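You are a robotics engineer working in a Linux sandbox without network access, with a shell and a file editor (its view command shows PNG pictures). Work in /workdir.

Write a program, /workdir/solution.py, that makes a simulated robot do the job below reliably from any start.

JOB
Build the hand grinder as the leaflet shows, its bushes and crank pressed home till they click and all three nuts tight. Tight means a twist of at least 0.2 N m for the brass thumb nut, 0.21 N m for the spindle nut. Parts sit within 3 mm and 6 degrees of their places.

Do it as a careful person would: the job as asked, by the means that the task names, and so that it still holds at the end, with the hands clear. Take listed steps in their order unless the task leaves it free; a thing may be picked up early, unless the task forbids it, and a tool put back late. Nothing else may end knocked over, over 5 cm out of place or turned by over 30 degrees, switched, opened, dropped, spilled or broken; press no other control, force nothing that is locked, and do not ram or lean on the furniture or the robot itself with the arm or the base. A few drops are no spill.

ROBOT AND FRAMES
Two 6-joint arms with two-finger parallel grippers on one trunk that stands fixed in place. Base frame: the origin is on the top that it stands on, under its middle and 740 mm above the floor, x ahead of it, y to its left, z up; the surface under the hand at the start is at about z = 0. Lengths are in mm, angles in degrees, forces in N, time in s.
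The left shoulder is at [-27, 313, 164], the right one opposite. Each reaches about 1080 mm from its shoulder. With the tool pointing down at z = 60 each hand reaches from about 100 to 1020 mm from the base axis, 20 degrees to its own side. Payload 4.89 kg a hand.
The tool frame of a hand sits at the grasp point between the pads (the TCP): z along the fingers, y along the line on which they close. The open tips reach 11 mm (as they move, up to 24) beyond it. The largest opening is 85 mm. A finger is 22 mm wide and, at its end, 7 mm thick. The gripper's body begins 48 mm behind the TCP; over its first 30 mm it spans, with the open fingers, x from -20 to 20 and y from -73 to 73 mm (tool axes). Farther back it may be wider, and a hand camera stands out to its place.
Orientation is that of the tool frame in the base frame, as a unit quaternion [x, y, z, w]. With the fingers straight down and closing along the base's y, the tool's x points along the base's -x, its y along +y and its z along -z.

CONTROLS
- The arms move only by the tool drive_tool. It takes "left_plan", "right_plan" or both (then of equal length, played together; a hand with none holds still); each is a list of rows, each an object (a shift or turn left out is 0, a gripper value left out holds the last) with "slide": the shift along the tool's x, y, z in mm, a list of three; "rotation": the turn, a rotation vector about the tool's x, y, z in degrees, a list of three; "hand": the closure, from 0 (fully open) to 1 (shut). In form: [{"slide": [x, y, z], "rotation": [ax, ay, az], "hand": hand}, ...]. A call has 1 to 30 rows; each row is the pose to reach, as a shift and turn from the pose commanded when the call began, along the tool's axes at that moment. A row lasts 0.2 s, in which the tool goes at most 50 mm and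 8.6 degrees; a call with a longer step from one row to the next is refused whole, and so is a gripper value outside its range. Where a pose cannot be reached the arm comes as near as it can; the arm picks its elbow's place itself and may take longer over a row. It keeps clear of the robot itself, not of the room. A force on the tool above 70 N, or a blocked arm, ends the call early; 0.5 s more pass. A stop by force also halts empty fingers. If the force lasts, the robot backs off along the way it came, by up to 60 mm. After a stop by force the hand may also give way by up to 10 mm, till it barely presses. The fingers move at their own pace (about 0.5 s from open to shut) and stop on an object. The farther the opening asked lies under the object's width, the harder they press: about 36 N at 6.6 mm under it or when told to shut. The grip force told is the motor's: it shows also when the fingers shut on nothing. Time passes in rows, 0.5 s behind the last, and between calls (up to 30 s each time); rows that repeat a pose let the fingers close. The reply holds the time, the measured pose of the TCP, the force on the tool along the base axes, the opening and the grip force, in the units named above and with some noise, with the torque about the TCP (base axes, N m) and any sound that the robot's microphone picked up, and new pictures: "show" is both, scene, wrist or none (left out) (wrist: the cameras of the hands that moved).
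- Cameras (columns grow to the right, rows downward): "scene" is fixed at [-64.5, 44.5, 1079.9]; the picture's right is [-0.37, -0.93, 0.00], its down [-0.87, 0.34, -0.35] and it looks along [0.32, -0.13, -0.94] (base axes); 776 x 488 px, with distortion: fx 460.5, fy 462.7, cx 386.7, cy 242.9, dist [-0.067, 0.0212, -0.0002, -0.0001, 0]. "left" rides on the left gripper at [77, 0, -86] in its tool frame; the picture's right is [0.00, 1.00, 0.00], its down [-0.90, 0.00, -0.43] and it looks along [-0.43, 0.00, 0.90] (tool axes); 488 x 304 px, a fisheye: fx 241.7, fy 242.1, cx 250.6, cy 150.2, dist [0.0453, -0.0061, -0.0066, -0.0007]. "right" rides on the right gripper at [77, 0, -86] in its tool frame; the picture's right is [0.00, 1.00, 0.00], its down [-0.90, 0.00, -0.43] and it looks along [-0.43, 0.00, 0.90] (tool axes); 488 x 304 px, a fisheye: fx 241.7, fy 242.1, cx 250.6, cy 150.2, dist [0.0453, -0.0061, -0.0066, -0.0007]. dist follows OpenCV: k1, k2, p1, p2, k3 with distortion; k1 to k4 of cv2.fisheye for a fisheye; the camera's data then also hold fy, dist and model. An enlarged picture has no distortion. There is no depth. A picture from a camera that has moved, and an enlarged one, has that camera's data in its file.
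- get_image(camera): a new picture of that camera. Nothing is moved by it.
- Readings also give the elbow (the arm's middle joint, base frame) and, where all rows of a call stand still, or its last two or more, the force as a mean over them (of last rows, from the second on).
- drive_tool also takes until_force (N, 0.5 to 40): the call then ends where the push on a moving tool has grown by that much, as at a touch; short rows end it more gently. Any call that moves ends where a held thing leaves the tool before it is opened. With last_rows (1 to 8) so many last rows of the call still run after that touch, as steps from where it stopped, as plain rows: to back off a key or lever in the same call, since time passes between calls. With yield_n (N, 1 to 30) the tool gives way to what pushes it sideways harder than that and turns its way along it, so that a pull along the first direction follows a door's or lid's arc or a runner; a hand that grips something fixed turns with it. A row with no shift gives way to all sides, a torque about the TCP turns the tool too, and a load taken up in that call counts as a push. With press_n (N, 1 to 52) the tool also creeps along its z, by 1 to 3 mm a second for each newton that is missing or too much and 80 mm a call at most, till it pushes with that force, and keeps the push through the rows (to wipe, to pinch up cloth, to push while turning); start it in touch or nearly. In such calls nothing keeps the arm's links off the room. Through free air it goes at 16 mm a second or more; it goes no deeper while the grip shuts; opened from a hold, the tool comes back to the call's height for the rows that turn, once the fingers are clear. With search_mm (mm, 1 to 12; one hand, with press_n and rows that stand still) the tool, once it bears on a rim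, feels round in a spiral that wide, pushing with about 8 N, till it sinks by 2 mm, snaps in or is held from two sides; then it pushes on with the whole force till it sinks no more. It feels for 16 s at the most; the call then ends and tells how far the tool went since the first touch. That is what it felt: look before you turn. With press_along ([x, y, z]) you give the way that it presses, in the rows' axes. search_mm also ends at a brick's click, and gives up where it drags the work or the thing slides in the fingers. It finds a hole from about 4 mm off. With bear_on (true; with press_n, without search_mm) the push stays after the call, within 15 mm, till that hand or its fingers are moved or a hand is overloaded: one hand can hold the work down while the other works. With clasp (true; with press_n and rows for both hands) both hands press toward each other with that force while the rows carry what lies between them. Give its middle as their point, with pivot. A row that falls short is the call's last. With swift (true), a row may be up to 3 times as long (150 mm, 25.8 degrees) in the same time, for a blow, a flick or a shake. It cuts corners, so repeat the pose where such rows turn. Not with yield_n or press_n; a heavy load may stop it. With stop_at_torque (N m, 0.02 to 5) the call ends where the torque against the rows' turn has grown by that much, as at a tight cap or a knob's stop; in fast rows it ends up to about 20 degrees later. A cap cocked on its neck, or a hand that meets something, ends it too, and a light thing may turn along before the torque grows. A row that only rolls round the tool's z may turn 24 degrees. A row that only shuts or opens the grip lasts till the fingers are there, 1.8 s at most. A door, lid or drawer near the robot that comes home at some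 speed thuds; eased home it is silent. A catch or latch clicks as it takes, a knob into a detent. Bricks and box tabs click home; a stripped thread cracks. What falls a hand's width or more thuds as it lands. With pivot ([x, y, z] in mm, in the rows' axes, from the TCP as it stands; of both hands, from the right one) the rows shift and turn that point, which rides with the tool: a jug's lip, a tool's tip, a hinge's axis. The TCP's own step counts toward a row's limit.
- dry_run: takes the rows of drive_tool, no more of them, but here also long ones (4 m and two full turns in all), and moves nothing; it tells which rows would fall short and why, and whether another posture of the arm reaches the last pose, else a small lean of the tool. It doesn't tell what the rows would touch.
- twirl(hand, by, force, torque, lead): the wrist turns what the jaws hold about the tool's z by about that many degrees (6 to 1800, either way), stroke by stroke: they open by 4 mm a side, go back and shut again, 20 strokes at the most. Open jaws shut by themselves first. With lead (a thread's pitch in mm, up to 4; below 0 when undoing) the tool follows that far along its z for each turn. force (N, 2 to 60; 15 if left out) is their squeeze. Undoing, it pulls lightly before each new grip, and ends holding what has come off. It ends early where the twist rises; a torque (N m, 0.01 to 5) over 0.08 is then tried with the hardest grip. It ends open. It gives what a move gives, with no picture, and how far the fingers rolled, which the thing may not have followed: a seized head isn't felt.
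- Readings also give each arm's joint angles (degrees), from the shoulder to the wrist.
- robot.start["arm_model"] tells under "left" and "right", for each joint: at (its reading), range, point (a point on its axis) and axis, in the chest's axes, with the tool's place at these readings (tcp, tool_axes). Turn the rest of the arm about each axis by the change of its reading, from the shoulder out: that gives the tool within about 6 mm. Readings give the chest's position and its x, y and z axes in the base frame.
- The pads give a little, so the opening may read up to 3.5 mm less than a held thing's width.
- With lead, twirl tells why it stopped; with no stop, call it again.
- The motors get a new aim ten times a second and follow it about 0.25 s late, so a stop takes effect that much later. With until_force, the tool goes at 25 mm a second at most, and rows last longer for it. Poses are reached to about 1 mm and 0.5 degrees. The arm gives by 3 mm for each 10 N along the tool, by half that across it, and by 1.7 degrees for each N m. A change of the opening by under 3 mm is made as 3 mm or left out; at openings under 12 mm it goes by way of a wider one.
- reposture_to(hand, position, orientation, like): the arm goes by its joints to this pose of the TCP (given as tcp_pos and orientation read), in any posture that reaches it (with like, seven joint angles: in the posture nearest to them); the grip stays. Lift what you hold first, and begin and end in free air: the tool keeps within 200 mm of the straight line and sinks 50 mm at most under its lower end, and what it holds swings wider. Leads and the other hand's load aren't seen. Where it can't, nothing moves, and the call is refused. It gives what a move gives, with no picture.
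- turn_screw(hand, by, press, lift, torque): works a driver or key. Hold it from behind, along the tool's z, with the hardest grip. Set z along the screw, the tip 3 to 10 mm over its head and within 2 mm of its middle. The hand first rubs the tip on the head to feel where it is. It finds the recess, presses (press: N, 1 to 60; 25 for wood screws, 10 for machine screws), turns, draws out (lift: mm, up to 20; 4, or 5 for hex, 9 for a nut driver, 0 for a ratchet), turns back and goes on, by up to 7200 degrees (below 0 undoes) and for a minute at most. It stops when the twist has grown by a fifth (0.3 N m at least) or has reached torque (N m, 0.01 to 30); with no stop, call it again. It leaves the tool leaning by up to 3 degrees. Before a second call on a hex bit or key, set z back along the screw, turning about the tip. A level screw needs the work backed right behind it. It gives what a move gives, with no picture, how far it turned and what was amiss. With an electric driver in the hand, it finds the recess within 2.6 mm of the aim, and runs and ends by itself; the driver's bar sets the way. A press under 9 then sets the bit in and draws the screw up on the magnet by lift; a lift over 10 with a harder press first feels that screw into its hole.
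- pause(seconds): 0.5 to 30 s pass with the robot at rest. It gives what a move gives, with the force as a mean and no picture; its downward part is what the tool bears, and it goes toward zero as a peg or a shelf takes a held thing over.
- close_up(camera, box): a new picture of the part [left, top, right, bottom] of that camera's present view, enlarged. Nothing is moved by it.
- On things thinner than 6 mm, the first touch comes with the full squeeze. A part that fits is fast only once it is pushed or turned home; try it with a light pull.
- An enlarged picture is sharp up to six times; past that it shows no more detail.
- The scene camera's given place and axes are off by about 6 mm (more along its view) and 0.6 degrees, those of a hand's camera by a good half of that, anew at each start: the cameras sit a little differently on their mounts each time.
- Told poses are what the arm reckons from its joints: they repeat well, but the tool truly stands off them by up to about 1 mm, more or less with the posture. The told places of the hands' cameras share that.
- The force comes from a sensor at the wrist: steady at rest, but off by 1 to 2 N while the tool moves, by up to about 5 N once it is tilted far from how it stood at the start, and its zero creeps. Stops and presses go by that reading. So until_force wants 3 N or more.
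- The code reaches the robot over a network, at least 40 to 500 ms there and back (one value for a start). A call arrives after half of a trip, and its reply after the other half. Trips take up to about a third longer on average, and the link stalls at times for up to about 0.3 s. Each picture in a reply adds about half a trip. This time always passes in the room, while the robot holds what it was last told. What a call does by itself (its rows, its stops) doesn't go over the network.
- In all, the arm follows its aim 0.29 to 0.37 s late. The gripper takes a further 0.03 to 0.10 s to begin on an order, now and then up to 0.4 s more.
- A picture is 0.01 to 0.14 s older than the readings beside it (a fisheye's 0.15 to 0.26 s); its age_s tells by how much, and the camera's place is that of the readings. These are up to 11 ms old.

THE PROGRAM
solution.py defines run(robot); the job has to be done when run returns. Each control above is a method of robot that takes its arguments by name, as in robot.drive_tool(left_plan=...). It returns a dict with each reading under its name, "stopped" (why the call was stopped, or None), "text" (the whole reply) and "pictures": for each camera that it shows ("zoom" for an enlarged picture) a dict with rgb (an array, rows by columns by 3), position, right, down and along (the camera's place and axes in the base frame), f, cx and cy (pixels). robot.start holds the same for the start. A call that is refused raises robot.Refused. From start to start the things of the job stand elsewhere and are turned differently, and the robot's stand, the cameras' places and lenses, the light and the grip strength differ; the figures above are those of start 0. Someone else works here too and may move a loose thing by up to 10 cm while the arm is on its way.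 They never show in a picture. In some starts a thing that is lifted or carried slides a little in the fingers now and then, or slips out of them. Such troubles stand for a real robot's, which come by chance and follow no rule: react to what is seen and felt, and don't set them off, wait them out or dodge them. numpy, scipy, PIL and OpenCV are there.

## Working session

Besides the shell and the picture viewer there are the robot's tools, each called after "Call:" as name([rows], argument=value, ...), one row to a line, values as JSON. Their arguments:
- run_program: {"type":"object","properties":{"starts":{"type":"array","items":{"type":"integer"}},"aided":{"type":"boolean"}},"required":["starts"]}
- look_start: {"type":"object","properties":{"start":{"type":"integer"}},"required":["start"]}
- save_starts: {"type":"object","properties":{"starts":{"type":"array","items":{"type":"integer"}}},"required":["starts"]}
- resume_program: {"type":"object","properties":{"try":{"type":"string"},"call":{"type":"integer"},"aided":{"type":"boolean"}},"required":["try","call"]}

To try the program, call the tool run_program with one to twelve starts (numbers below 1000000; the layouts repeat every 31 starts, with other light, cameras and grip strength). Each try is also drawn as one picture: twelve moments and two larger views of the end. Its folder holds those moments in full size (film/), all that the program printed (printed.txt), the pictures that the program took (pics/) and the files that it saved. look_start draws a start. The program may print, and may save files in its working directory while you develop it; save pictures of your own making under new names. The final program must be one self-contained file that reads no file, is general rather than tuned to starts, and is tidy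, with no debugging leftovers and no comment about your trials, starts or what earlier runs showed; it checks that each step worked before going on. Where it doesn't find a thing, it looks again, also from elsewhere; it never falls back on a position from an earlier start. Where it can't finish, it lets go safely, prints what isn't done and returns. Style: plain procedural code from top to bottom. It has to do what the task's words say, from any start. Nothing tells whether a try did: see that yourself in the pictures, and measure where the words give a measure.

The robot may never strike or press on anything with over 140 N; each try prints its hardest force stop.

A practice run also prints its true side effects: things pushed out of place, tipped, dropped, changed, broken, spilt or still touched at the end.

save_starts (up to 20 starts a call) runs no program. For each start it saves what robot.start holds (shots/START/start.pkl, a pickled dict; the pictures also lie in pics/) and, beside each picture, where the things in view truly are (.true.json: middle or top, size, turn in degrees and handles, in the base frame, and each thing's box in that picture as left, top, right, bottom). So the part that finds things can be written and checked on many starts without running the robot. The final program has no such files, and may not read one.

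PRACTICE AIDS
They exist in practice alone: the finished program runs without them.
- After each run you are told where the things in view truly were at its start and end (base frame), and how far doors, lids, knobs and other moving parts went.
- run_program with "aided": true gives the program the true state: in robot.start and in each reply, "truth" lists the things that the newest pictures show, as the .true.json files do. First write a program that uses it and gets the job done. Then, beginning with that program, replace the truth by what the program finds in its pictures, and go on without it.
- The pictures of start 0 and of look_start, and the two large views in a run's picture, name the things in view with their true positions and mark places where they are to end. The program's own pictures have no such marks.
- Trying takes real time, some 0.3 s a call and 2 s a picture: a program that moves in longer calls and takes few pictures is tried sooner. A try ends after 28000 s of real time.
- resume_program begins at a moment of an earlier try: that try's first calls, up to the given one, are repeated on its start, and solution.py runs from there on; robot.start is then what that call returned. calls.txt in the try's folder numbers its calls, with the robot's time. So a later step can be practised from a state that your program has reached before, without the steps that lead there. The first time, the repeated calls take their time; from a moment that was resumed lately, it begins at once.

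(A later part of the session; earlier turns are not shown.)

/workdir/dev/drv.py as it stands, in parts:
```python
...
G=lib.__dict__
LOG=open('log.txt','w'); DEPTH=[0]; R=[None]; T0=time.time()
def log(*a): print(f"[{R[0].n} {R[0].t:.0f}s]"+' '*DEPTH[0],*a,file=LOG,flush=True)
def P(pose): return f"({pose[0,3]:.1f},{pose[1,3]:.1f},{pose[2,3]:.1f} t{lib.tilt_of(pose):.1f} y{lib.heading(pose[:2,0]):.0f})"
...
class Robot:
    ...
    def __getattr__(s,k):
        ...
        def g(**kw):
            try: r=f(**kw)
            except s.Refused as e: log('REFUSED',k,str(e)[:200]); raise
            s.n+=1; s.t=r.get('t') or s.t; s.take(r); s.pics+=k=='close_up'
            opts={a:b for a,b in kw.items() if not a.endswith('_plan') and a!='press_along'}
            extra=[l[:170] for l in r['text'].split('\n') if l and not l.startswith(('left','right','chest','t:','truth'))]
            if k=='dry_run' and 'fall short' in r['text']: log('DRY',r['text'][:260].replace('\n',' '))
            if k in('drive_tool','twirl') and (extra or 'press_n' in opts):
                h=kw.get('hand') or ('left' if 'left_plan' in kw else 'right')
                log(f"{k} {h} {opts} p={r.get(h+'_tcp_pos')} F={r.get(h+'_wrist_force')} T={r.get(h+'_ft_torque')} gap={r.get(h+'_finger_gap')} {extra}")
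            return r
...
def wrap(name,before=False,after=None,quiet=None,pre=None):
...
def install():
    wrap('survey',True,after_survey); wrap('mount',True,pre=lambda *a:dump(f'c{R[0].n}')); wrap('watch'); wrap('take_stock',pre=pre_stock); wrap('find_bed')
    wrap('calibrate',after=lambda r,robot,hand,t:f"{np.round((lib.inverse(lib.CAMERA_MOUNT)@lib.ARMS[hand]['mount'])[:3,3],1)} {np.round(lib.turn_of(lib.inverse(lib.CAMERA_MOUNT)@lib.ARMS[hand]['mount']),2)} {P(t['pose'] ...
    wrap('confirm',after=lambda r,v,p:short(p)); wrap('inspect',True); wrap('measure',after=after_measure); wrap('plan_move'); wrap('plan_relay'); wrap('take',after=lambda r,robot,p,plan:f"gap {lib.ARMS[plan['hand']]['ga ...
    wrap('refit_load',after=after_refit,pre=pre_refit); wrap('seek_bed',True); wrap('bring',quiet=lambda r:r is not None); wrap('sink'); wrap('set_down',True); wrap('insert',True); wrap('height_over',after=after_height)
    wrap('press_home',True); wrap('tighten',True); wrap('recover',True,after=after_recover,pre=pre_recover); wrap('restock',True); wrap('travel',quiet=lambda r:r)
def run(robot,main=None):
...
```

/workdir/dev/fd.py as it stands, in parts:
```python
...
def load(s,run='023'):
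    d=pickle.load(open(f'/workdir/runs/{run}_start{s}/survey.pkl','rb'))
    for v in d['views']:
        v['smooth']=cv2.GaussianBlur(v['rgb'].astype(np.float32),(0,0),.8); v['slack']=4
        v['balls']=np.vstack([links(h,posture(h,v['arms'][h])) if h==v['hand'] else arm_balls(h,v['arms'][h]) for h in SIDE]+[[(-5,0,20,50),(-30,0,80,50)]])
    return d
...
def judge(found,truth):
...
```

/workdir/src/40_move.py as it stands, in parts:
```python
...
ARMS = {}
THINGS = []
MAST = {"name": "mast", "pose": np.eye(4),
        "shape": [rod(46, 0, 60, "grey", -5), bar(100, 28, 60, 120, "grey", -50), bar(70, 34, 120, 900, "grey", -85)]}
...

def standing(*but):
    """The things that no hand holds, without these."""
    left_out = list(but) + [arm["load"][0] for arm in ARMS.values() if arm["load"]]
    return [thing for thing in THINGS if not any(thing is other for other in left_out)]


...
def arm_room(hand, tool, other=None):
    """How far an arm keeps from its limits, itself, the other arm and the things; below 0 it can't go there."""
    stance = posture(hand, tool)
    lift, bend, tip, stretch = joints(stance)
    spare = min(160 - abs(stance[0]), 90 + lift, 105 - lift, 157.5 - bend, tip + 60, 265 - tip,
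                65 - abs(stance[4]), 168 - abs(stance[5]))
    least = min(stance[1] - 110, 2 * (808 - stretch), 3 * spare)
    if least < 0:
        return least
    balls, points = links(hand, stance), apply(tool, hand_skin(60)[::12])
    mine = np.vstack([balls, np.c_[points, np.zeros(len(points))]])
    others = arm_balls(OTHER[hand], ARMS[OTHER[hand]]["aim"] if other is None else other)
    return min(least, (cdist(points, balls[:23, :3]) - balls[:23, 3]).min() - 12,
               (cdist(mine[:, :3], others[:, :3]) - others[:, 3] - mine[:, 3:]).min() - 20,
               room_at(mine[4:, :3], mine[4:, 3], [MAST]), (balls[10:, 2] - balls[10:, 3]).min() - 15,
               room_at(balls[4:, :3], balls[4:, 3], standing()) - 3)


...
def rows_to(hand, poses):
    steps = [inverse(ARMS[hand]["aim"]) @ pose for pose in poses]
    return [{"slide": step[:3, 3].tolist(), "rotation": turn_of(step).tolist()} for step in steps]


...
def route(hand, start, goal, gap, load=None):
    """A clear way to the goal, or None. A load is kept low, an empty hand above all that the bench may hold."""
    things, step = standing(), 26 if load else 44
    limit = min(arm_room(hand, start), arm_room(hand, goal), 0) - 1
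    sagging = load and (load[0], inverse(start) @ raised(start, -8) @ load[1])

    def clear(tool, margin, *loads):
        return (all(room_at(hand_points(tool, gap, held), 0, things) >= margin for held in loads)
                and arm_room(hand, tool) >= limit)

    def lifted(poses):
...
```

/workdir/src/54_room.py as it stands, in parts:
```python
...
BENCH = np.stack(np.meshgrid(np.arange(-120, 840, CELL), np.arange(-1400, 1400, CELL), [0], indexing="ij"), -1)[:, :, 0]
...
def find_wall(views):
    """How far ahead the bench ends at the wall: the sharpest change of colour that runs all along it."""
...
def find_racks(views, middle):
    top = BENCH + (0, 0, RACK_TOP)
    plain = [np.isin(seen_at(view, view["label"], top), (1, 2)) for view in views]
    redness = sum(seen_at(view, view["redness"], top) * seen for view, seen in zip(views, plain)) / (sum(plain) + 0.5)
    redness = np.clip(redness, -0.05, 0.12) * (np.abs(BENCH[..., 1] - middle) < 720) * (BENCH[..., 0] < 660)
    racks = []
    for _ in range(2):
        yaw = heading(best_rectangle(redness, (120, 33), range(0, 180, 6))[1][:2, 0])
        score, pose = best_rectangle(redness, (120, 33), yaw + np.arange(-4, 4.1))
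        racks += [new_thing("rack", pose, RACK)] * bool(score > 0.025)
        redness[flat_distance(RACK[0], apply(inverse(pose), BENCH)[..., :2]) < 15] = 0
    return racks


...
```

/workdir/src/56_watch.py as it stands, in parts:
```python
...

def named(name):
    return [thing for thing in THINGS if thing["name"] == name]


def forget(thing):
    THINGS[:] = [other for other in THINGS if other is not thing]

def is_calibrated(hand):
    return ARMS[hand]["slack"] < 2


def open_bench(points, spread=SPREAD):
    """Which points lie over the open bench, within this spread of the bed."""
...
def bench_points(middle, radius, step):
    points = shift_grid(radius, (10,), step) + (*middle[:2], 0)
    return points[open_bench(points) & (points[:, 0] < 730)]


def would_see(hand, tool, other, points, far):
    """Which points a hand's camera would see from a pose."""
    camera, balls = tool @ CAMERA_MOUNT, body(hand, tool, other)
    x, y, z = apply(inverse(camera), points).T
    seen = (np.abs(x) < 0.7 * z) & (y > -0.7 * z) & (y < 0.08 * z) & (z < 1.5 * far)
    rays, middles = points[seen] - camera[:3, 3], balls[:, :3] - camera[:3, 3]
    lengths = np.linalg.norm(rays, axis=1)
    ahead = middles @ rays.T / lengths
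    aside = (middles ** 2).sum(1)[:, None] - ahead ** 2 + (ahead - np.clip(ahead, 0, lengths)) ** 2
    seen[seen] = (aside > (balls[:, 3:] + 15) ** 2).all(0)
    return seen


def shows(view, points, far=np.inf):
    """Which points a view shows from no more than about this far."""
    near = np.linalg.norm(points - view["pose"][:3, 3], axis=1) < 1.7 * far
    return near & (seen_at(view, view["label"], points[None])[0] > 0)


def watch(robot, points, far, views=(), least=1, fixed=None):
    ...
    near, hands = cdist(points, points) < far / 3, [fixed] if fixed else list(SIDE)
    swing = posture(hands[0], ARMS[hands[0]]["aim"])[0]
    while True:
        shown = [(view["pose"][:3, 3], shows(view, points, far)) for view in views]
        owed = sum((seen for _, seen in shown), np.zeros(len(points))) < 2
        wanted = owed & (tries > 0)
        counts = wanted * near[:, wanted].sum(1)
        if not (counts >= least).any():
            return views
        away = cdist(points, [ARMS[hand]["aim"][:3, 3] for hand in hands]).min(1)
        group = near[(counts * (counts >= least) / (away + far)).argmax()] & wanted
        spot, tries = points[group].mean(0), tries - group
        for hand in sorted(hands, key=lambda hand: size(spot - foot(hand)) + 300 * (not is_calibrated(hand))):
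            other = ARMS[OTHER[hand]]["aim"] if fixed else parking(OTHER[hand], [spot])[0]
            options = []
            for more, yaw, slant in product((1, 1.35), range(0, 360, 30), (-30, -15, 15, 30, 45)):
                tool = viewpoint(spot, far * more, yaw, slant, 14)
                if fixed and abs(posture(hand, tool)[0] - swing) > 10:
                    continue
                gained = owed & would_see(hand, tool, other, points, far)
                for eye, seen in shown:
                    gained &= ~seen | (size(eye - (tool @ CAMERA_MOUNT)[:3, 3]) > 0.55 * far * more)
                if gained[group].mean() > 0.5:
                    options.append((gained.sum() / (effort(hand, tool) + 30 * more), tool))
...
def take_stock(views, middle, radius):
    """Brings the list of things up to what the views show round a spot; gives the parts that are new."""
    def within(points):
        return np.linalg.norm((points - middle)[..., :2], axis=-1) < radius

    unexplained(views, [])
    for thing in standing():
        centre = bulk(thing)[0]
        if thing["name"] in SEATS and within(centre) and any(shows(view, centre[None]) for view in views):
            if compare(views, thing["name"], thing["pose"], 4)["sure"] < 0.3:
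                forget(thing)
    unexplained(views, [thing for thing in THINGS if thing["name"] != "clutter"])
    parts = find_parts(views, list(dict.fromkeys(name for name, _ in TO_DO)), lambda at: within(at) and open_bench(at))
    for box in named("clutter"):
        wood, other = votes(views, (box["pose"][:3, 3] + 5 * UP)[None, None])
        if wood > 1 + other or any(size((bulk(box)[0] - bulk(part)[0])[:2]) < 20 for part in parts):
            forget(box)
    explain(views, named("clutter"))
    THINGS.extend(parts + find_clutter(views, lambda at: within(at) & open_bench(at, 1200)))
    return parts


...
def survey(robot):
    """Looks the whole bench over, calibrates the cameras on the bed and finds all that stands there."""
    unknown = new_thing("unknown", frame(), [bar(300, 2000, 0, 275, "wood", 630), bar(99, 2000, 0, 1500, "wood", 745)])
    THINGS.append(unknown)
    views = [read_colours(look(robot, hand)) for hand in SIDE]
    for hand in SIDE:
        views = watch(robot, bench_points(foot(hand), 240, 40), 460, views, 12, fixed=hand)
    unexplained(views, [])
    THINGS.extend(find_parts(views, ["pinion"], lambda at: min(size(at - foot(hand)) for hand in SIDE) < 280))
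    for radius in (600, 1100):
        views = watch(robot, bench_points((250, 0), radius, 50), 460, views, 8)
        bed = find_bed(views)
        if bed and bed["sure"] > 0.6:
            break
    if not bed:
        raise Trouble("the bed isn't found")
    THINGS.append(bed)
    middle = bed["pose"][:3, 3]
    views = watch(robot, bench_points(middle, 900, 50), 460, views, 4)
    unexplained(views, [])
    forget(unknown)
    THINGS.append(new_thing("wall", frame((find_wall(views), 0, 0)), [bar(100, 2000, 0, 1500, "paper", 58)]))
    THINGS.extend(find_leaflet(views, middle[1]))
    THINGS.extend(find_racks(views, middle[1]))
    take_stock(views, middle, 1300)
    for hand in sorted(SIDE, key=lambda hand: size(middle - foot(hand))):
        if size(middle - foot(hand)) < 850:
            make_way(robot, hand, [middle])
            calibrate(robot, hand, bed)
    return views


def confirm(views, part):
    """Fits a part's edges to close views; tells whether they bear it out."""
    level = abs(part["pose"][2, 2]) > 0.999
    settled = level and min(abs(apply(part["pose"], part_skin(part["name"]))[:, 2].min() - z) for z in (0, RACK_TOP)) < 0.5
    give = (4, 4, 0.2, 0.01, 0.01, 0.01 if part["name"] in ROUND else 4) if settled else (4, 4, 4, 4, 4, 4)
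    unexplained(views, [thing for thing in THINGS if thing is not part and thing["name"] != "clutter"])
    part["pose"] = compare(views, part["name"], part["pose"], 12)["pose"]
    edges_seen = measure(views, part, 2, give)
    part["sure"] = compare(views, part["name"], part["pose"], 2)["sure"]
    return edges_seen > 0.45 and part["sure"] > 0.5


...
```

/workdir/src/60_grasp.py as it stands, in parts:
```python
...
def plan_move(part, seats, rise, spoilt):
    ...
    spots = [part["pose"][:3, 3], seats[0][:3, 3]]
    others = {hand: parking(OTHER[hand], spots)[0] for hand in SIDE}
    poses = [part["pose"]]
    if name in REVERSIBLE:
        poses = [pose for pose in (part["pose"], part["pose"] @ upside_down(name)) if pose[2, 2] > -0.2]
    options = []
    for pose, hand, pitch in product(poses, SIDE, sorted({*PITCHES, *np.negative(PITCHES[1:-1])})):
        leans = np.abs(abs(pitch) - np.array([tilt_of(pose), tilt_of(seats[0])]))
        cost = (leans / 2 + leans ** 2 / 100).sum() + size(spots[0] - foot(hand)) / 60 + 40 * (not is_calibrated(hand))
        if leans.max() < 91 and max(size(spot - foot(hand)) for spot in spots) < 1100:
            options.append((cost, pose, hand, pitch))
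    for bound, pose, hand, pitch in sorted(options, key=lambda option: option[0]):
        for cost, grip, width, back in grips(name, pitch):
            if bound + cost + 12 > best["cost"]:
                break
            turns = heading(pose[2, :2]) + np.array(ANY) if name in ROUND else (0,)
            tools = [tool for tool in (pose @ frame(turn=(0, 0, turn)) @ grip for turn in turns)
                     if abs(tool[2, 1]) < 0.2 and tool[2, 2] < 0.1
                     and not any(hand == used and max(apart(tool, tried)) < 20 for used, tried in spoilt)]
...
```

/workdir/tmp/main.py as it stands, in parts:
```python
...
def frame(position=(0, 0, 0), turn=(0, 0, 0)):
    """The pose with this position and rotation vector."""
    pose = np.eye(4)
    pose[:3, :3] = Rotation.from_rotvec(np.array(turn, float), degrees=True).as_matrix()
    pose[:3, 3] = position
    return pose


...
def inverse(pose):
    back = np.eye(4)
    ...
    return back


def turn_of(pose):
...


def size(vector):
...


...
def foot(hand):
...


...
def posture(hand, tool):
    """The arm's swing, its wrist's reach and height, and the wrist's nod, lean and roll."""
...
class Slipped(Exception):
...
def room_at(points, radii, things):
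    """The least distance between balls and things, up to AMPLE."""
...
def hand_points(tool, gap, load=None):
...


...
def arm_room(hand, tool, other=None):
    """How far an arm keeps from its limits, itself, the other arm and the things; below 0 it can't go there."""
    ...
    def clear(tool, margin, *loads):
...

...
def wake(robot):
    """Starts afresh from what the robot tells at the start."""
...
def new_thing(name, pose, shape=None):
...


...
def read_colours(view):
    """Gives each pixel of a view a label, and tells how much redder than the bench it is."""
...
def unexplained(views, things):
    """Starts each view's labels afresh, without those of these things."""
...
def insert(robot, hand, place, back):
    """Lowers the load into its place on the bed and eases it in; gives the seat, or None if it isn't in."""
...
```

```bash
cd /workdir; cut -c1-420 runs/030_start*/log.txt
```

```text
[0 0s] survey()
[5 3s]  watch(76pts 460 2views 12) -> 3views  
[11 11s]  watch(76pts 460 3views 12) -> 5views  
[17 19s]    DRY right hand would fall short: row 14 (row 14: the arm would meet the robot's body; short by 20.0 mm and 186.0 degrees; another posture of the arm reaches the last pose)
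[17 19s]   travel(right (-101.6,-297.8,233.8 t125.5 y30)) -> False  
[26 33s]  watch(305pts 460 5views 8) -> 9views  
[26 33s]  find_bed(9views) -> bed(322.2,-567.3,-0.0 t0.0 y-87)s0.78  
[50 67s]  watch(421pts 460 9views 4) -> 16views  
[50 67s]  take_stock(16views [322, -567, 0] 1300) -> [bridge(443.4,-594.7,0.0 t0.0 y-68)s0.82 stone(310.9,-889.2,-0.0 t0.0 y7)s0.72 crank(435.9,-912.3,22.0 t0.0 y-87)s0.59 drive gear(387.7,-374.2,-0.0 t0.0 y15)s0.53 thumb nut(242.2,-718.4,0.0 t0.0 y10)s0.94 thumb nut(311.4,-808.4,0.0 t0.0 y10)s0.91 bush(447.4,-279.5,-0.0 t0.0 y13)s0.60 bush(130.5,-539.1,0.0 t0.0 y0)s0.93 bush(375.8,-204.3,7.1 t76.0 y123)s0.44 double 
[51 67s]    DRY right hand would fall short: row 27, 28, 29 (row 27: joint 6 at its end (1 is at the shoulder); short by 3.0 mm and 46.0 degrees; another posture of the arm reaches the last pose)
[51 67s]   travel(right (321.1,-507.7,202.7 t180.0 y-97)) -> False  
[52 67s]    DRY right hand would fall short: row 27 (row 27: the arm would meet the robot's body; short by 3.0 mm and 58.0 degrees; another posture of the arm reaches the last pose)
[52 67s]   travel(right (341.1,-514.0,202.7 t180.0 y-117)) -> False  
[53 67s]    DRY right hand would fall short: row 15, 16, 17 (row 15: the arm would meet the robot's body; short by 11.0 mm and 130.0 degrees; another posture of the arm reaches the last pose)
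[53 67s]   travel(right (300.1,-508.7,202.7 t180.0 y-77)) -> False  
[54 67s]    DRY right hand would fall short: row 14, 15 (row 14: joint 6 at its end (1 is at the shoulder); short by 6.0 mm and 45.0 degrees; another posture of the arm reaches the last pose)
[54 67s]   travel(right (320.4,-512.6,282.5 t180.0 y-97)) -> False  
[55 67s]    DRY right hand would fall short: row 27 (row 27: joint 6 at its end (1 is at the shoulder); short by 4.0 mm and 54.0 degrees; another posture of the arm reaches the last pose)
[55 67s]   travel(right (338.9,-518.4,282.5 t180.0 y-117)) -> False  
[56 67s]    DRY right hand would fall short: row 15, 16, 17 (row 15: joint 6 at its end (1 is at the shoulder); short by 4.0 mm and 34.0 degrees; another posture of the arm reaches the last pose)
[56 67s]   travel(right (301.1,-513.4,282.5 t180.0 y-77)) -> False  
[72 106s]  calibrate(right bed(322.2,-567.3,-0.0 t0.0 y-87)s0.78) -> True [0.2 2.9 9.1] [0.24 0.56 0.05] (320.8,-563.8,-0.0 t0.0 y-87) 
[72 106s] survey -> 16views bed(320.8,-563.8,-0.0 t0.0 y-87)s0.78 wall(756.0,0.0,0.0 t0.0 y0) leaflet(576.0,-649.3,132.0 t70.0 y2) leaflet(672.0,-646.7,132.0 t70.0 y2) rack(436.0,-852.0,0.0 t0.0 y91) rack(-100.0,-152.0,0.0 t0.0 y93) clutter(248.0,200.0,0.0 t0.0 y90) clutter(260.0,456.0,0.0 t0.0 y90) clutter(296.0,-1388.0,0.0 t0.0 y90) clutter(364.0,-1316.0,0.0 t0.0 y90) clutter(580.0,468.0,0.0 t0.0 y90) clutter(532.0
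[0 0s] survey()
[2 0s]   travel(left (321.3,420.0,348.0 t155.5 y180)) -> False  
[2 0s]   travel(left (357.5,420.0,504.9 t155.5 y180)) -> False  
[2 0s]   travel(left (206.3,380.4,372.2 t170.5 y120)) -> False  
[2 0s]   travel(left (267.1,371.7,525.6 t174.5 y-30)) -> False  
[2 0s]   travel(left (231.8,336.3,525.6 t174.5 y-60)) -> False  
[2 0s]  watch(76pts 460 2views 12) -> 2views  
[5 4s]  watch(76pts 460 2views 12) -> 3views  
[10 12s]   travel(left (299.0,66.5,504.9 t155.5 y150)) -> False  
[10 12s]   travel(left (182.9,133.5,533.1 t170.5 y150)) -> False  
[10 12s]   travel(left (-140.2,153.6,233.8 t125.5 y-0)) -> False  
[10 12s]   travel(left (168.3,118.9,533.1 t170.5 y120)) -> False  
[10 12s]   travel(left (322.3,153.6,504.9 t155.5 y180)) -> False  
[10 12s]   travel(left (-2.6,240.6,504.9 t155.5 y-30)) -> False  
[10 12s]   travel(left (3.9,857.3,368.0 t180.0 y-65)) -> False  
[10 12s]   travel(left (264.9,810.4,368.0 t180.0 y-100)) -> False  
[10 12s]   travel(left (312.5,239.4,368.0 t180.0 y170)) -> False  
[13 16s]   travel(left (432.5,400.0,348.0 t155.5 y180)) -> False  
[13 16s]   travel(left (414.1,331.1,348.0 t155.5 y150)) -> False  
[13 16s]   travel(left (445.4,312.9,504.9 t155.5 y150)) -> False  
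[13 16s]   travel(left (414.1,468.9,348.0 t155.5 y-150)) -> False  
[13 16s]   travel(left (468.8,400.0,504.9 t155.5 y180)) -> False  
[13 16s]   travel(left (340.3,400.0,372.2 t170.5 y180)) -> False  
[16 20s]   travel(left (10.4,238.7,372.2 t170.5 y30)) -> False  
[16 20s]   travel(left (7.0,236.7,371.7 t174.5 y-150)) -> False  
[16 20s]   travel(left (-286.5,261.5,151.5 t110.5 y-0)) -> False  
[16 20s]   travel(left (-69.4,192.6,348.0 t155.5 y30)) -> False  
[16 20s]   travel(left (-238.4,261.5,233.8 t125.5 y-0)) -> False  
[16 20s]   travel(left (27.1,222.0,372.2 t170.5 y60)) -> False  
[16 20s]   travel(left (264.9,810.4,368.0 t180.0 y-100)) -> False  
[16 20s]   travel(left (3.9,857.3,368.0 t180.0 y-65)) -> False  
[16 20s]   travel(left (212.5,149.6,368.0 t180.0 y145)) -> False  
[16 20s]   travel(right (-33.7,213.2,525.6 t174.5 y-150)) -> False  
[22 28s]  watch(305pts 460 3views 8) -> 8views  
[22 28s]  find_bed(8views) -> bed(254.4,104.8,0.0 t0.0 y-90)s0.91  
[22 28s]   travel(left (-77.5,953.0,151.5 t110.5 y-60)) -> False  
[22 28s]   travel(left (-53.5,911.4,233.8 t125.5 y-60)) -> False  
[22 28s]   travel(left (90.7,950.0,233.8 t125.5 y-90)) -> False  
[22 28s]   travel(left (-159.1,805.8,233.8 t125.5 y-30)) -> False  
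[22 28s]   travel(left (-200.7,829.8,151.5 t110.5 y-30)) -> False  
[22 28s]   travel(left (90.7,998.1,151.5 t110.5 y-90)) -> False  
[22 28s]   travel(left (312.5,239.4,368.0 t180.0 y170)) -> False  
[22 28s]   travel(left (365.1,363.0,368.0 t180.0 y-165)) -> False  
[22 28s]   travel(left (264.9,810.4,368.0 t180.0 y-100)) -> False  
[22 28s]   travel(left (3.9,857.3,368.0 t180.0 y-65)) -> False  
[22 28s]   travel(left (557.9,821.2,504.9 t155.5 y-60)) -> False  
[22 28s]   travel(left (561.3,718.7,525.6 t174.5 y150)) -> False  
[22 28s]   travel(left (525.6,739.3,348.0 t155.5 y-30)) -> False  
[22 28s]   travel(left (235.3,906.9,236.8 t110.5 y-30)) -> False  
[22 28s]   travel(left (494.2,757.4,504.9 t155.5 y-30)) -> False  
[22 28s]   travel(left (300.1,869.5,351.5 t125.5 y-30)) -> False  
[22 28s]   travel(left (3.9,857.3,368.0 t180.0 y-65)) -> False  
[22 28s]   travel(left (264.9,810.4,368.0 t180.0 y-100)) -> False  
[22 28s]   travel(left (409.3,579.8,368.0 t180.0 y-135)) -> False  
[25 34s]   travel(left (357.9,864.6,504.9 t155.5 y-90)) -> False  
[25 34s]   travel(left (357.9,828.4,348.0 t155.5 y-90)) -> False  
[25 34s]   travel(left (378.0,725.2,533.1 t170.5 y-120)) -> False  
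[25 34s]   travel(left (357.9,650.4,533.1 t170.5 y90)) -> False  
[25 34s]   travel(left (378.0,655.8,533.1 t170.5 y120)) -> False  
[25 34s]   travel(left (270.9,841.3,504.9 t155.5 y-60)) -> False  
[25 34s]   travel(left (3.9,857.3,368.0 t180.0 y-65)) -> False  
[25 34s]   travel(left (365.1,363.0,368.0 t180.0 y-165)) -> False  
[36 50s]   travel(left (-198.8,756.1,236.8 t110.5 y-60)) -> False  
[36 50s]   travel(left (-253.7,178.2,151.5 t110.5 y30)) -> False  
[36 50s]   travel(left (-161.4,691.3,351.5 t125.5 y-60)) -> False  
[36 50s]   travel(left (37.7,172.3,504.9 t155.5 y90)) -> False  
[36 50s]   travel(left (-250.7,346.4,233.8 t125.5 y-0)) -> False  
[36 50s]   travel(left (-130.6,637.9,151.5 t110.5 y-60)) -> False  
[36 50s]   travel(left (264.9,810.4,368.0 t180.0 y-100)) -> False  
[36 50s]   travel(left (409.3,579.8,368.0 t180.0 y-135)) -> False  
[36 50s]   travel(left (3.9,857.3,368.0 t180.0 y-65)) -> False  
[36 50s]   travel(right (-307.2,147.3,351.5 t125.5 y30)) -> False  
[36 50s]  watch(387pts 460 8views 4) -> 12views  cpu4
[36 50s]  take_stock(12views [254, 105, 0] 1300) -> [bridge(381.7,133.9,-0.0 t0.0 y67)s0.89 stone(246.1,-74.7,0.0 t0.0 y-10)s0.88 crank(337.1,-320.7,22.0 t0.0 y-105)s0.63 thumb nut(197.2,544.4,-0.0 t0.0 y13)s0.54 thumb nut(81.2,128.5,12.9 t90.0 y-125)s0.55 thumb nut(374.5,-24.0,0.0 t0.0 y-10)s0.95 bush(273.0,387.5,0.0 t0.0 y0)s0.80 bush(291.1,292.8,0.0 t0.0 y0)s0.95 double gear(394.6,402.1,2.5 t32.0 y-113)s0.93 doubl
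[36 50s]   travel(left (185.3,97.4,202.7 t180.0 y7)) -> False  
[36 50s]   travel(left (186.4,118.4,202.7 t180.0 y-13)) -> False  
[36 50s]   travel(left (191.4,77.3,202.7 t180.0 y27)) -> False  
[36 50s]   travel(left (190.1,98.0,282.5 t180.0 y7)) -> False  
[36 50s]   travel(left (191.2,117.3,282.5 t180.0 y-13)) -> False  
[36 50s]   travel(left (195.8,79.5,282.5 t180.0 y27)) -> False  
[36 50s]   travel(left (255.7,124.1,184.4 t180.0 y62)) -> False  
[36 50s]   travel(left (261.7,119.4,184.4 t180.0 y42)) -> False  
[36 50s]   travel(left (248.4,126.5,184.4 t180.0 y82)) -> False  
[36 50s]   travel(left (269.5,150.0,258.8 t180.0 y62)) -> False  
[36 50s]   travel(left (283.5,139.0,258.8 t180.0 y42)) -> False  
[36 50s]   travel(left (252.6,155.5,258.8 t180.0 y82)) -> False  
[36 50s]   travel(left (272.8,50.8,202.7 t180.0 y117)) -> False  
[36 50s]   travel(left (252.7,44.7,202.7 t180.0 y97)) -> False  
[36 50s]   travel(left (289.6,63.4,202.7 t180.0 y137)) -> False  
[36 50s]   travel(left (270.6,55.2,282.5 t180.0 y117)) -> False  
[36 50s]   travel(left (252.1,49.5,282.5 t180.0 y97)) -> False  
[36 50s]   travel(left (286.0,66.8,282.5 t180.0 y137)) -> False  
[36 50s]   travel(left (223.6,107.8,184.4 t180.0 y172)) -> False  
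[36 50s]   travel(left (226.0,115.1,184.4 t180.0 y152)) -> False  
[36 50s]   travel(left (223.9,100.2,184.4 t180.0 y-168)) -> False  
[36 50s]   travel(left (194.6,111.9,258.8 t180.0 y172)) -> False  
[36 50s]   travel(left (200.1,128.9,258.8 t180.0 y152)) -> False  
[36 50s]   travel(left (195.2,94.1,258.8 t180.0 y-168)) -> False  
[36 50s]   travel(left (286.7,149.0,202.7 t180.0 y-133)) -> False  
[36 50s]   travel(left (299.3,132.2,202.7 t180.0 y-153)) -> False  
[36 50s]   travel(left (269.1,160.4,202.7 t180.0 y-113)) -> False  
[36 50s]   travel(left (283.3,145.4,282.5 t180.0 y-133)) -> False  
[36 50s]   travel(left (295.0,130.0,282.5 t180.0 y-153)) -> False  
[36 50s]   travel(left (267.2,155.9,282.5 t180.0 y-113)) -> False  
[36 50s]   travel(left (249.9,83.3,184.4 t180.0 y-78)) -> False  
[36 50s]   travel(left (242.3,83.0,184.4 t180.0 y-98)) -> False  
[36 50s]   travel(left (257.0,86.1,184.4 t180.0 y-58)) -> False  
[36 50s]   travel(left (256.0,54.6,258.8 t180.0 y-78)) -> False  
[36 50s]   travel(left (238.2,54.0,258.8 t180.0 y-98)) -> False  
[36 50s]   travel(left (272.5,61.2,258.8 t180.0 y-58)) -> False  
[36 50s]  calibrate(left bed(254.4,104.8,0.0 t0.0 y-90)s0.91) -> False [0. 0. 0.] [-0.  0.  0.] (254.4,104.8,0.0 t0.0 y-90) 
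[36 50s]  travel(left (264.9,810.4,368.0 t180.0 y-100)) -> False  
[36 50s]  travel(left (3.9,857.3,368.0 t180.0 y-65)) -> False  
[37 50s]    DRY right hand would fall short: row 14, 15, 16, 17, 18, 19, 20, 21, 22, 23 (row 14: joint 6 at its end (1 is at the shoulder); short by 21.0 mm and 99.0 degrees; another posture of the arm reaches the last pose)
[37 50s]   travel(right (187.4,87.5,202.7 t180.0 y17)) -> False  
[38 50s]    DRY right hand would fall short: row 13, 14, 15, 16, 17, 18, 19, 20, 21 (row 13: joint 6 at its end (1 is at the shoulder); short by 26.0 mm and 107.0 degrees; another posture of the arm reaches the last pose)
[38 50s]   travel(right (185.0,108.3,202.7 t180.0 y-3)) -> False  
[39 50s]    DRY right hand would fall short: row 13, 14, 15, 16, 17, 18, 19, 20, 21, 22, 23, 24 (row 13: joint 6 at its end (1 is at the shoulder); short by 19.0 mm and 97.0 degrees; another posture of the arm reaches the last pose)
[39 50s]   travel(right (196.8,68.7,202.7 t180.0 y37)) -> False  
[40 50s]    DRY right hand would fall short: row 14, 15, 16, 17, 18, 19, 20, 21, 22, 23 (row 14: joint 6 at its end (1 is at the shoulder); short by 20.0 mm and 99.0 degrees; another posture of the arm reaches the last pose)
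[40 50s]   travel(right (192.1,88.8,282.5 t180.0 y17)) -> False  
[41 50s]    DRY right hand would fall short: row 13, 14, 15, 16, 17, 18, 19, 20, 21 (row 13: joint 6 at its end (1 is at the shoulder); short by 25.0 mm and 110.0 degrees; another posture of the arm reaches the last pose)
[41 50s]   travel(right (189.8,108.0,282.5 t180.0 y-3)) -> False  
[42 50s]    DRY right hand would fall short: row 13, 14, 15, 16, 17, 18, 19, 20, 21, 22, 23, 24 (row 13: joint 6 at its end (1 is at the shoulder); short by 18.0 mm and 97.0 degrees; another posture of the arm reaches the last pose)
[42 50s]   travel(right (200.7,71.6,282.5 t180.0 y37)) -> False  
[43 50s]    DRY right hand would fall short: row 13, 14, 15, 16, 17, 18, 19, 20 (row 13: joint 6 at its end (1 is at the shoulder); short by 30.0 mm and 118.0 degrees; another posture of the arm reaches the last pose)
[43 50s]   travel(right (262.6,91.1,184.4 t180.0 y-38)) -> False  
[44 50s]    DRY right hand would fall short: row 15, 16, 17, 18, 19, 20 (row 15: joint 6 at its end (1 is at the shoulder); short by 31.0 mm and 126.0 degrees; another posture of the arm reaches the last pose)
[44 50s]   travel(right (256.9,86.0,184.4 t180.0 y-58)) -> False  
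[45 50s]    DRY right hand would fall short: row 13, 14, 15, 16, 17, 18, 19, 20, 21 (row 13: joint 6 at its end (1 is at the shoulder); short by 26.0 mm and 108.0 degrees; another posture of the arm reaches the last pose)
[45 50s]   travel(right (266.2,97.8,184.4 t180.0 y-18)) -> False  
[46 50s]    DRY right hand would fall short: row 14, 15, 16, 17, 18, 19 (row 14: joint 6 at its end (1 is at the shoulder); short by 28.0 mm and 114.0 degrees; another posture of the arm reaches the last pose)
[46 50s]   travel(right (285.6,72.9,258.8 t180.0 y-38)) -> False  
[47 50s]    DRY right hand would fall short: row 14, 15, 16, 17, 18 (row 14: joint 6 at its end (1 is at the shoulder); short by 32.0 mm and 125.0 degrees; another posture of the arm reaches the last pose)
[47 50s]   travel(right (272.3,61.1,258.8 t180.0 y-58)) -> False  
[48 50s]    DRY right hand would fall short: row 13, 14, 15, 16, 17, 18, 19, 20 (row 13: joint 6 at its end (1 is at the shoulder); short by 23.0 mm and 107.0 degrees; another posture of the arm reaches the last pose)
[48 50s]   travel(right (294.0,88.6,258.8 t180.0 y-18)) -> False  
[49 50s]    DRY right hand would fall short: row 17, 18, 19 (row 17: joint 6 at its end (1 is at the shoulder); short by 40.0 mm and 155.0 degrees; another posture of the arm reaches the last pose)
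[49 50s]   travel(right (248.9,165.2,202.7 t180.0 y-93)) -> False  
[50 50s]    DRY right hand would fall short: row 18 (row 18: joint 6 at its end (1 is at the shoulder); short by 22.0 mm and 173.0 degrees; another posture of the arm reaches the last pose)
[50 50s]   travel(right (269.4,160.3,202.7 t180.0 y-113)) -> False  
[51 50s]    DRY right hand would fall short: row 14, 15, 16, 17, 18 (row 14: joint 6 at its end (1 is at the shoulder); short by 36.0 mm and 142.0 degrees; another posture of the arm reaches the last pose)
[51 50s]   travel(right (228.1,162.7,202.7 t180.0 y-73)) -> False  
[52 50s]    DRY right hand would fall short: row 16, 17, 18 (row 16: joint 6 at its end (1 is at the shoulder); short by 39.0 mm and 154.0 degrees; another posture of the arm reaches the last pose)
[52 50s]   travel(right (248.7,160.3,282.5 t180.0 y-93)) -> False  
[53 50s]    DRY right hand would fall short: row 18 (row 18: joint 6 at its end (1 is at the shoulder); short by 23.0 mm and 173.0 degrees; another posture of the arm reaches the last pose)
[53 50s]   travel(right (267.5,155.8,282.5 t180.0 y-113)) -> False  
[54 50s]    DRY right hand would fall short: row 14, 15, 16, 17, 18 (row 14: joint 6 at its end (1 is at the shoulder); short by 35.0 mm and 142.0 degrees; another posture of the arm reaches the last pose)
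[54 50s]   travel(right (229.5,158.1,282.5 t180.0 y-73)) -> False  
[64 89s]  calibrate(right bed(254.4,104.8,0.0 t0.0 y-90)s0.91) -> True [ 1.4 -1.7  0.4] [-0.03 -0.06 -0.16] (255.5,105.2,0.0 t0.0 y-89) cpu4
[64 89s] survey -> 12views bed(255.5,105.2,0.0 t0.0 y-89)s0.91 wall(696.0,0.0,0.0 t0.0 y0) leaflet(532.0,68.0,132.0 t70.0 y0) leaflet(628.0,68.0,132.0 t70.0 y0) rack(344.0,-280.0,0.0 t0.0 y78) rack(380.0,396.0,0.0 t0.0 y104) clutter(208.0,852.0,0.0 t0.0 y90) clutter(215.4,956.9,0.0 t0.0 y34) clutter(300.0,-848.0,0.0 t0.0 y90) clutter(316.0,860.0,0.0 t0.0 y90) clutter(328.0,952.0,0.0 t0.0 y90) clutter(400.0,-856.0,0.0
```

```bash
cd /workdir; cat >> dev/fd.py <<'E'
def undump(path):
    d=pickle.load(open(path,'rb')); ARMS.clear(); ARMS.update(d['arms']); THINGS[:]=d['things']; TO_DO[:]=d['todo']
    for v in d.get('views',()):
        v['smooth']=cv2.GaussianBlur(v['rgb'].astype(np.float32),(0,0),.8); read_colours(v); v['left']=v['label'].copy()
    return d
E
cat > tmp/q.py <<'E'
import sys; sys.path.insert(0,'/workdir/dev')
from fd import *
for s in range(20):
    st=pickle.load(open(f'shots/{s}/start.pkl','rb'))
    class R: start=st
    wake(R); THINGS.append(new_thing("unknown", frame(), [bar(300, 2000, 0, 275, "wood", 630), bar(99, 2000, 0, 1500, "wood", 745)]))
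    print(s,[(np.round(ARMS[h]['aim'][:3,3]).tolist(),round(posture(h,ARMS[h]['aim'])[0]),round(posture(h,ARMS[h]['aim'])[5]),round(arm_room(h,ARMS[h]['aim'])),round(room_at(hand_points(ARMS[h]['aim'],85),0,THINGS))) for h in SIDE])
E
python tmp/q.py
```

```text
0 [([388.0, -20.0, 332.0], -39, 39, 27, 30), ([466.0, -496.0, 309.0], -29, -29, 27, 23)]
1 [([385.0, -52.0, 318.0], -42, 42, 27, 30), ([406.0, -615.0, 254.0], -49, -49, 27, -33)]
2 [([560.0, -8.0, 340.0], -29, 29, 27, 30), ([208.0, -918.0, 305.0], -88, -88, 27, 30)]
3 [([560.0, 32.0, 336.0], -26, 26, 27, 30), ([520.0, -353.0, 252.0], -8, -8, 27, -34)]
4 [([552.0, -102.0, 243.0], -36, 36, 27, -43), ([312.0, -785.0, 306.0], -73, -73, 27, 21)]
5 [([361.0, 502.0, 307.0], 41, -41, 27, 20), ([654.0, -282.0, 271.0], 0, 0, -53, -64)]
6 [([514.0, 226.0, 325.0], -7, 8, 27, 30), ([574.0, -286.0, 317.0], 0, 0, 27, 16)]
7 [([593.0, 429.0, 365.0], 15, -15, 8, -3), ([560.0, -39.0, 281.0], 25, 25, 27, -5)]
8 [([561.0, 10.0, 254.0], -27, 27, 27, -32), ([406.0, -454.0, 248.0], -28, -28, 27, -38)]
9 [([562.0, 6.0, 333.0], -28, 28, 27, 28), ([503.0, -489.0, 303.0], -26, -26, 27, 17)]
10 [([384.0, -58.0, 378.0], -42, 42, 27, 30), ([472.0, -517.0, 340.0], -32, -32, 27, 30)]
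11 [([593.0, 243.0, 277.0], -5, 5, 8, -9), ([529.0, -185.0, 325.0], 12, 12, 27, 30)]
12 [([556.0, 71.0, 345.0], -22, 22, 27, 30), ([663.0, -449.0, 310.0], -15, -16, -62, -73)]
13 [([385.0, -52.0, 331.0], -42, 42, 27, 30), ([211.0, -326.0, 324.0], -17, -17, 7, 30)]
14 [([553.0, 93.0, 326.0], -20, 21, 27, 30), ([531.0, -493.0, 312.0], -25, -25, 27, 25)]
15 [([495.0, 384.0, 374.0], 13, -13, 27, 30), ([554.0, -86.0, 320.0], 21, 21, 27, 30)]
16 [([639.0, 101.0, 263.0], -17, 17, -38, -49), ([561.0, -482.0, 335.0], -22, -23, 27, 29)]
17 [([561.0, -8.0, 335.0], -29, 29, 27, 29), ([422.0, -370.0, 377.0], -14, -14, 27, 30)]
18 [([560.0, 26.0, 318.0], -26, 26, 27, 29), ([589.0, -465.0, 318.0], -20, -20, 12, 1)]
19 [([473.0, -35.0, 248.0], -35, 35, 27, -39), ([416.0, -441.0, 254.0], -25, -26, 27, -32)]
```

```bash
cd /workdir; python - <<'E'
p='/workdir/src/40_move.py'; s=open(p).read()
s=s.replace('''def standing(*but):''','''def named(name):
    return [thing for thing in THINGS if thing["name"] == name]


def standing(*but):''')
s=s.replace('room_at(mine[4:, :3], mine[4:, 3], [MAST])','room_at(mine[4:, :3], mine[4:, 3], [MAST, *named("wall")])')
s=s.replace('things, step = standing(), 26','things, step = standing(*named("wall")), 26')
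s=s.replace('''    steps = [inverse(ARMS[hand]["aim"]) @ pose for pose in poses]
    return [{"slide": step[:3, 3].tolist(), "rotation": turn_of(step).tolist()} for step in steps]
''','''    """The rows that lead through these poses; their turns run on past half a circle."""
    rows, last = [], np.zeros(3)
    for step in inverse(ARMS[hand]["aim"]) @ np.array(poses):
        turn = turn_of(step)
        last = min((turn, turn * (1 - 360 / max(size(turn), 1e-6))), key=lambda either: size(either - last))
        rows.append({"slide": step[:3, 3].tolist(), "rotation": last.tolist()})
    return rows
''')
open(p,'w').write(s)
p='/workdir/src/56_watch.py'; s=open(p).read()
s=s.replace('''def named(name):
    return [thing for thing in THINGS if thing["name"] == name]


''','')
s=s.replace('(z < 1.5 * far)','(x ** 2 + y ** 2 + z ** 2 < (1.35 * far) ** 2)').replace('< 1.7 * far','< 1.4 * far').replace('(1, 1.35), range','(1, 1.2), range')
s=s.replace('''    unknown = new_thing("unknown", frame(), [bar(300, 2000, 0, 275, "wood", 630), bar(99, 2000, 0, 1500, "wood", 745)])
    THINGS.append(unknown)
''','''    unknown = new_thing("unknown", frame(), [bar(300, 2000, 0, 275, "paper", 630)])
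    wall = new_thing("wall", frame((690, 0, 0)), [bar(100, 2000, 0, 1500, "paper", 58)])
    THINGS.extend([unknown, wall])
''').replace('''    THINGS.append(new_thing("wall", frame((find_wall(views), 0, 0)), [bar(100, 2000, 0, 1500, "paper", 58)]))
''','''    wall["pose"] = frame((find_wall(views), 0, 0))
''').replace('''    return views


def confirm''','''

def confirm''').replace('''    unexplained(views, [thing for thing in THINGS if thing["name"] != "clutter"])
''','''    unexplained(views, known())
''').replace('''[thing for thing in THINGS if thing is not part and thing["name"] != "clutter"]''','known(part)').replace('''def is_calibrated''','''def known(*but):
    """The things whose looks are known, without these."""
    return [thing for thing in standing(*but) if thing["name"] in (*SHAPES, "leaflet", "rack")]


def is_calibrated''').replace("return points[open_bench(points) & (points[:, 0] < 730)]","return points[open_bench(points)]")
open(p,'w').write(s)
p='/workdir/src/54_room.py'; s=open(p).read()
s=s.replace('* (BENCH[..., 0] < 660)','* (np.abs(BENCH[..., 0] - 350) < 310)'); open(p,'w').write(s)
p='/workdir/src/60_grasp.py'; s=open(p).read()
s=s.replace('''+ size(spots[0] - foot(hand)) / 60 + 40 * (not is_calibrated(hand))
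''','''+ size(spots[0] - foot(hand)) / 60
        cost += 40 * (not is_calibrated(hand)) + 20 * sum(hand == used for used, _ in spoilt)
'''); open(p,'w').write(s)
p='/workdir/dev/drv.py'; s=open(p).read()
s=s.replace('''def log(*a): print(f"[{R[0].n} {R[0].t:.0f}s]"+' '*DEPTH[0],*a,file=LOG,flush=True)''','''FAILS=[]
def log(*a):
    note=f" !{len(FAILS)} travels failed, first {FAILS[0]}" if FAILS else ''; FAILS.clear()
    print(f"[{R[0].n} {R[0].t:.0f}s]"+' '*DEPTH[0],*a,note,file=LOG,flush=True)''')
s=s.replace("wrap('travel',quiet=lambda r:r)","""
    tr=G['travel']
    def travel(robot,hand,goal):
        r=tr(robot,hand,goal)
        if not r: FAILS.append(hand[0]+P(goal))
        return r
    G['travel']=travel""").replace("; \n","\n").replace("r['text'][:260]","r['text'][28:150]")
open(p,'w').write(s)
E
cat > dev/sj.py <<'E'
import sys; sys.path.insert(0,'/workdir/dev')
from fd import *
for r in sys.argv[1:]:
    d=undump(r+'/end.pkl'); print(r,[ (t['name'],np.round(t['pose'][:2,3]).astype(int).tolist()) for t in THINGS if t['name'] in('wall','rack')],len(named('leaflet')),len(named('clutter')))
    judge([t for t in THINGS if t['name'] in SHAPES],d['truth'])
E
```

```text
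(no output)
```

Call:
run_program(starts=[7,12], aided=true)

```text
start 7: the program ran to its end; ended at 151 s after 91 calls; force stops 0; side effects: none; picture: runs/031_start7/film.png
truly, at the start (base frame, mm): grinder bed middle [246.0, 105.0, 49.0], turned -89.0 degrees; drive gear middle [198.0, 534.0, 46.0], turned 159.0 degrees; double gear middle [389.0, 388.0, 40.0], turned -77.0 degrees; pinion spindle middle [222.0, 300.0, 56.0], turned 36.0 degrees; spacer pillar middle [374.0, -155.0, 50.0], turned -102.0 degrees; spacer pillar middle [362.0, -209.0, 50.0], turned -102.0 degrees; bridge bar middle [382.0, 133.0, 5.0], turned -113.0 degrees; steel flange middle [175.0, -129.0, 4.0], turned 151.0 degrees; small grindstone middle [246.0, -76.0, 8.0], turned 9.0 degrees; steel flange middle [179.0, -231.0, 4.0], turned -79.0 degrees; tool rest middle [455.0, -261.0, 42.0], turned 149.0 degrees; bronze bush middle [273.0, 389.0, 11.0], turned 9.0 degrees; bronze bush middle [23.0, 243.0, 11.0], turned -34.0 degrees; bronze bush middle [292.0, 294.0, 11.0], turned 146.0 degrees; brass thumb nut middle [375.0, -24.0, 7.0], turned 114.0 degrees; brass thumb nut middle [74.0, 120.0, 7.0], turned -132.0 degrees
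truly, at the end (base frame, mm): grinder bed middle [246.0, 105.0, 49.0], turned -89.0 degrees; drive gear middle [198.0, 534.0, 46.0], turned 159.0 degrees; double gear middle [389.0, 388.0, 40.0], turned -77.0 degrees; pinion spindle middle [222.0, 300.0, 56.0], turned 36.0 degrees; spacer pillar middle [374.0, -155.0, 50.0], turned -102.0 degrees; spacer pillar middle [362.0, -209.0, 50.0], turned -102.0 degrees; bridge bar middle [382.0, 133.0, 5.0], turned -113.0 degrees; steel flange middle [175.0, -129.0, 4.0], turned 151.0 degrees; small grindstone middle [246.0, -76.0, 8.0], turned 9.0 degrees; steel flange middle [179.0, -231.0, 4.0], turned -79.0 degrees; tool rest middle [455.0, -261.0, 42.0], turned 149.0 degrees; bronze bush middle [273.0, 389.0, 11.0], turned 9.0 degrees; bronze bush middle [23.0, 243.0, 11.0], turned -34.0 degrees; bronze bush middle [292.0, 294.0, 11.0], turned 146.0 degrees; brass thumb nut middle [375.0, -24.0, 7.0], turned 114.0 degrees; brass thumb nut middle [74.0, 120.0, 7.0], turned -132.0 degrees
todo 17 robot 151s real 100s cpu 33s pics 28

start 12: the program ran to its end; ended at 125 s after 82 calls; force stops 0; side effects: none; picture: runs/031_start12/film.png
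truly, at the start (base frame, mm): grinder bed middle [290.0, 29.0, 49.0], turned 91.0 degrees; drive gear middle [356.0, 532.0, 46.0], turned 150.0 degrees; double gear middle [555.0, 402.0, 34.0], turned 173.0 degrees; pinion spindle middle [309.0, 234.0, 56.0], turned -105.0 degrees; spacer pillar middle [423.0, -126.0, 50.0], turned -89.0 degrees; spacer pillar middle [424.0, -181.0, 50.0], turned -89.0 degrees; bridge bar middle [398.0, 37.0, 5.0], turned -94.0 degrees; steel flange middle [170.0, -84.0, 4.0], turned -139.0 degrees; small grindstone middle [49.0, -163.0, 8.0], turned 101.0 degrees; steel flange middle [238.0, -270.0, 4.0], turned 58.0 degrees; tool rest middle [593.0, -326.0, 42.0], turned -47.0 degrees; bronze bush middle [231.0, 412.0, 11.0], turned 52.0 degrees; bronze bush middle [78.0, 249.0, 11.0], turned -88.0 degrees; bronze bush middle [148.0, 135.0, 11.0], turned -137.0 degrees; brass thumb nut middle [484.0, 47.0, 7.0], turned -20.0 degrees; brass thumb nut middle [141.0, 82.0, 7.0], turned 151.0 degrees
truly, at the end (base frame, mm): grinder bed middle [290.0, 29.0, 49.0], turned 91.0 degrees; drive gear middle [356.0, 532.0, 46.0], turned 150.0 degrees; double gear middle [555.0, 402.0, 34.0], turned 173.0 degrees; pinion spindle middle [309.0, 234.0, 56.0], turned -105.0 degrees; spacer pillar middle [423.0, -126.0, 50.0], turned -89.0 degrees; spacer pillar middle [424.0, -181.0, 50.0], turned -89.0 degrees; bridge bar middle [398.0, 37.0, 5.0], turned -94.0 degrees; steel flange middle [170.0, -84.0, 4.0], turned -139.0 degrees; small grindstone middle [49.0, -163.0, 8.0], turned 101.0 degrees; steel flange middle [238.0, -270.0, 4.0], turned 58.0 degrees; tool rest middle [593.0, -326.0, 42.0], turned -47.0 degrees; bronze bush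 middle [231.0, 412.0, 11.0], turned 52.0 degrees; bronze bush middle [78.0, 249.0, 11.0], turned -88.0 degrees; bronze bush middle [148.0, 135.0, 11.0], turned -137.0 degrees; brass thumb nut middle [484.0, 47.0, 7.0], turned -20.0 degrees; brass thumb nut middle [141.0, 82.0, 7.0], turned 151.0 degrees
todo 17 robot 125s real 83s cpu 22s pics 26
```

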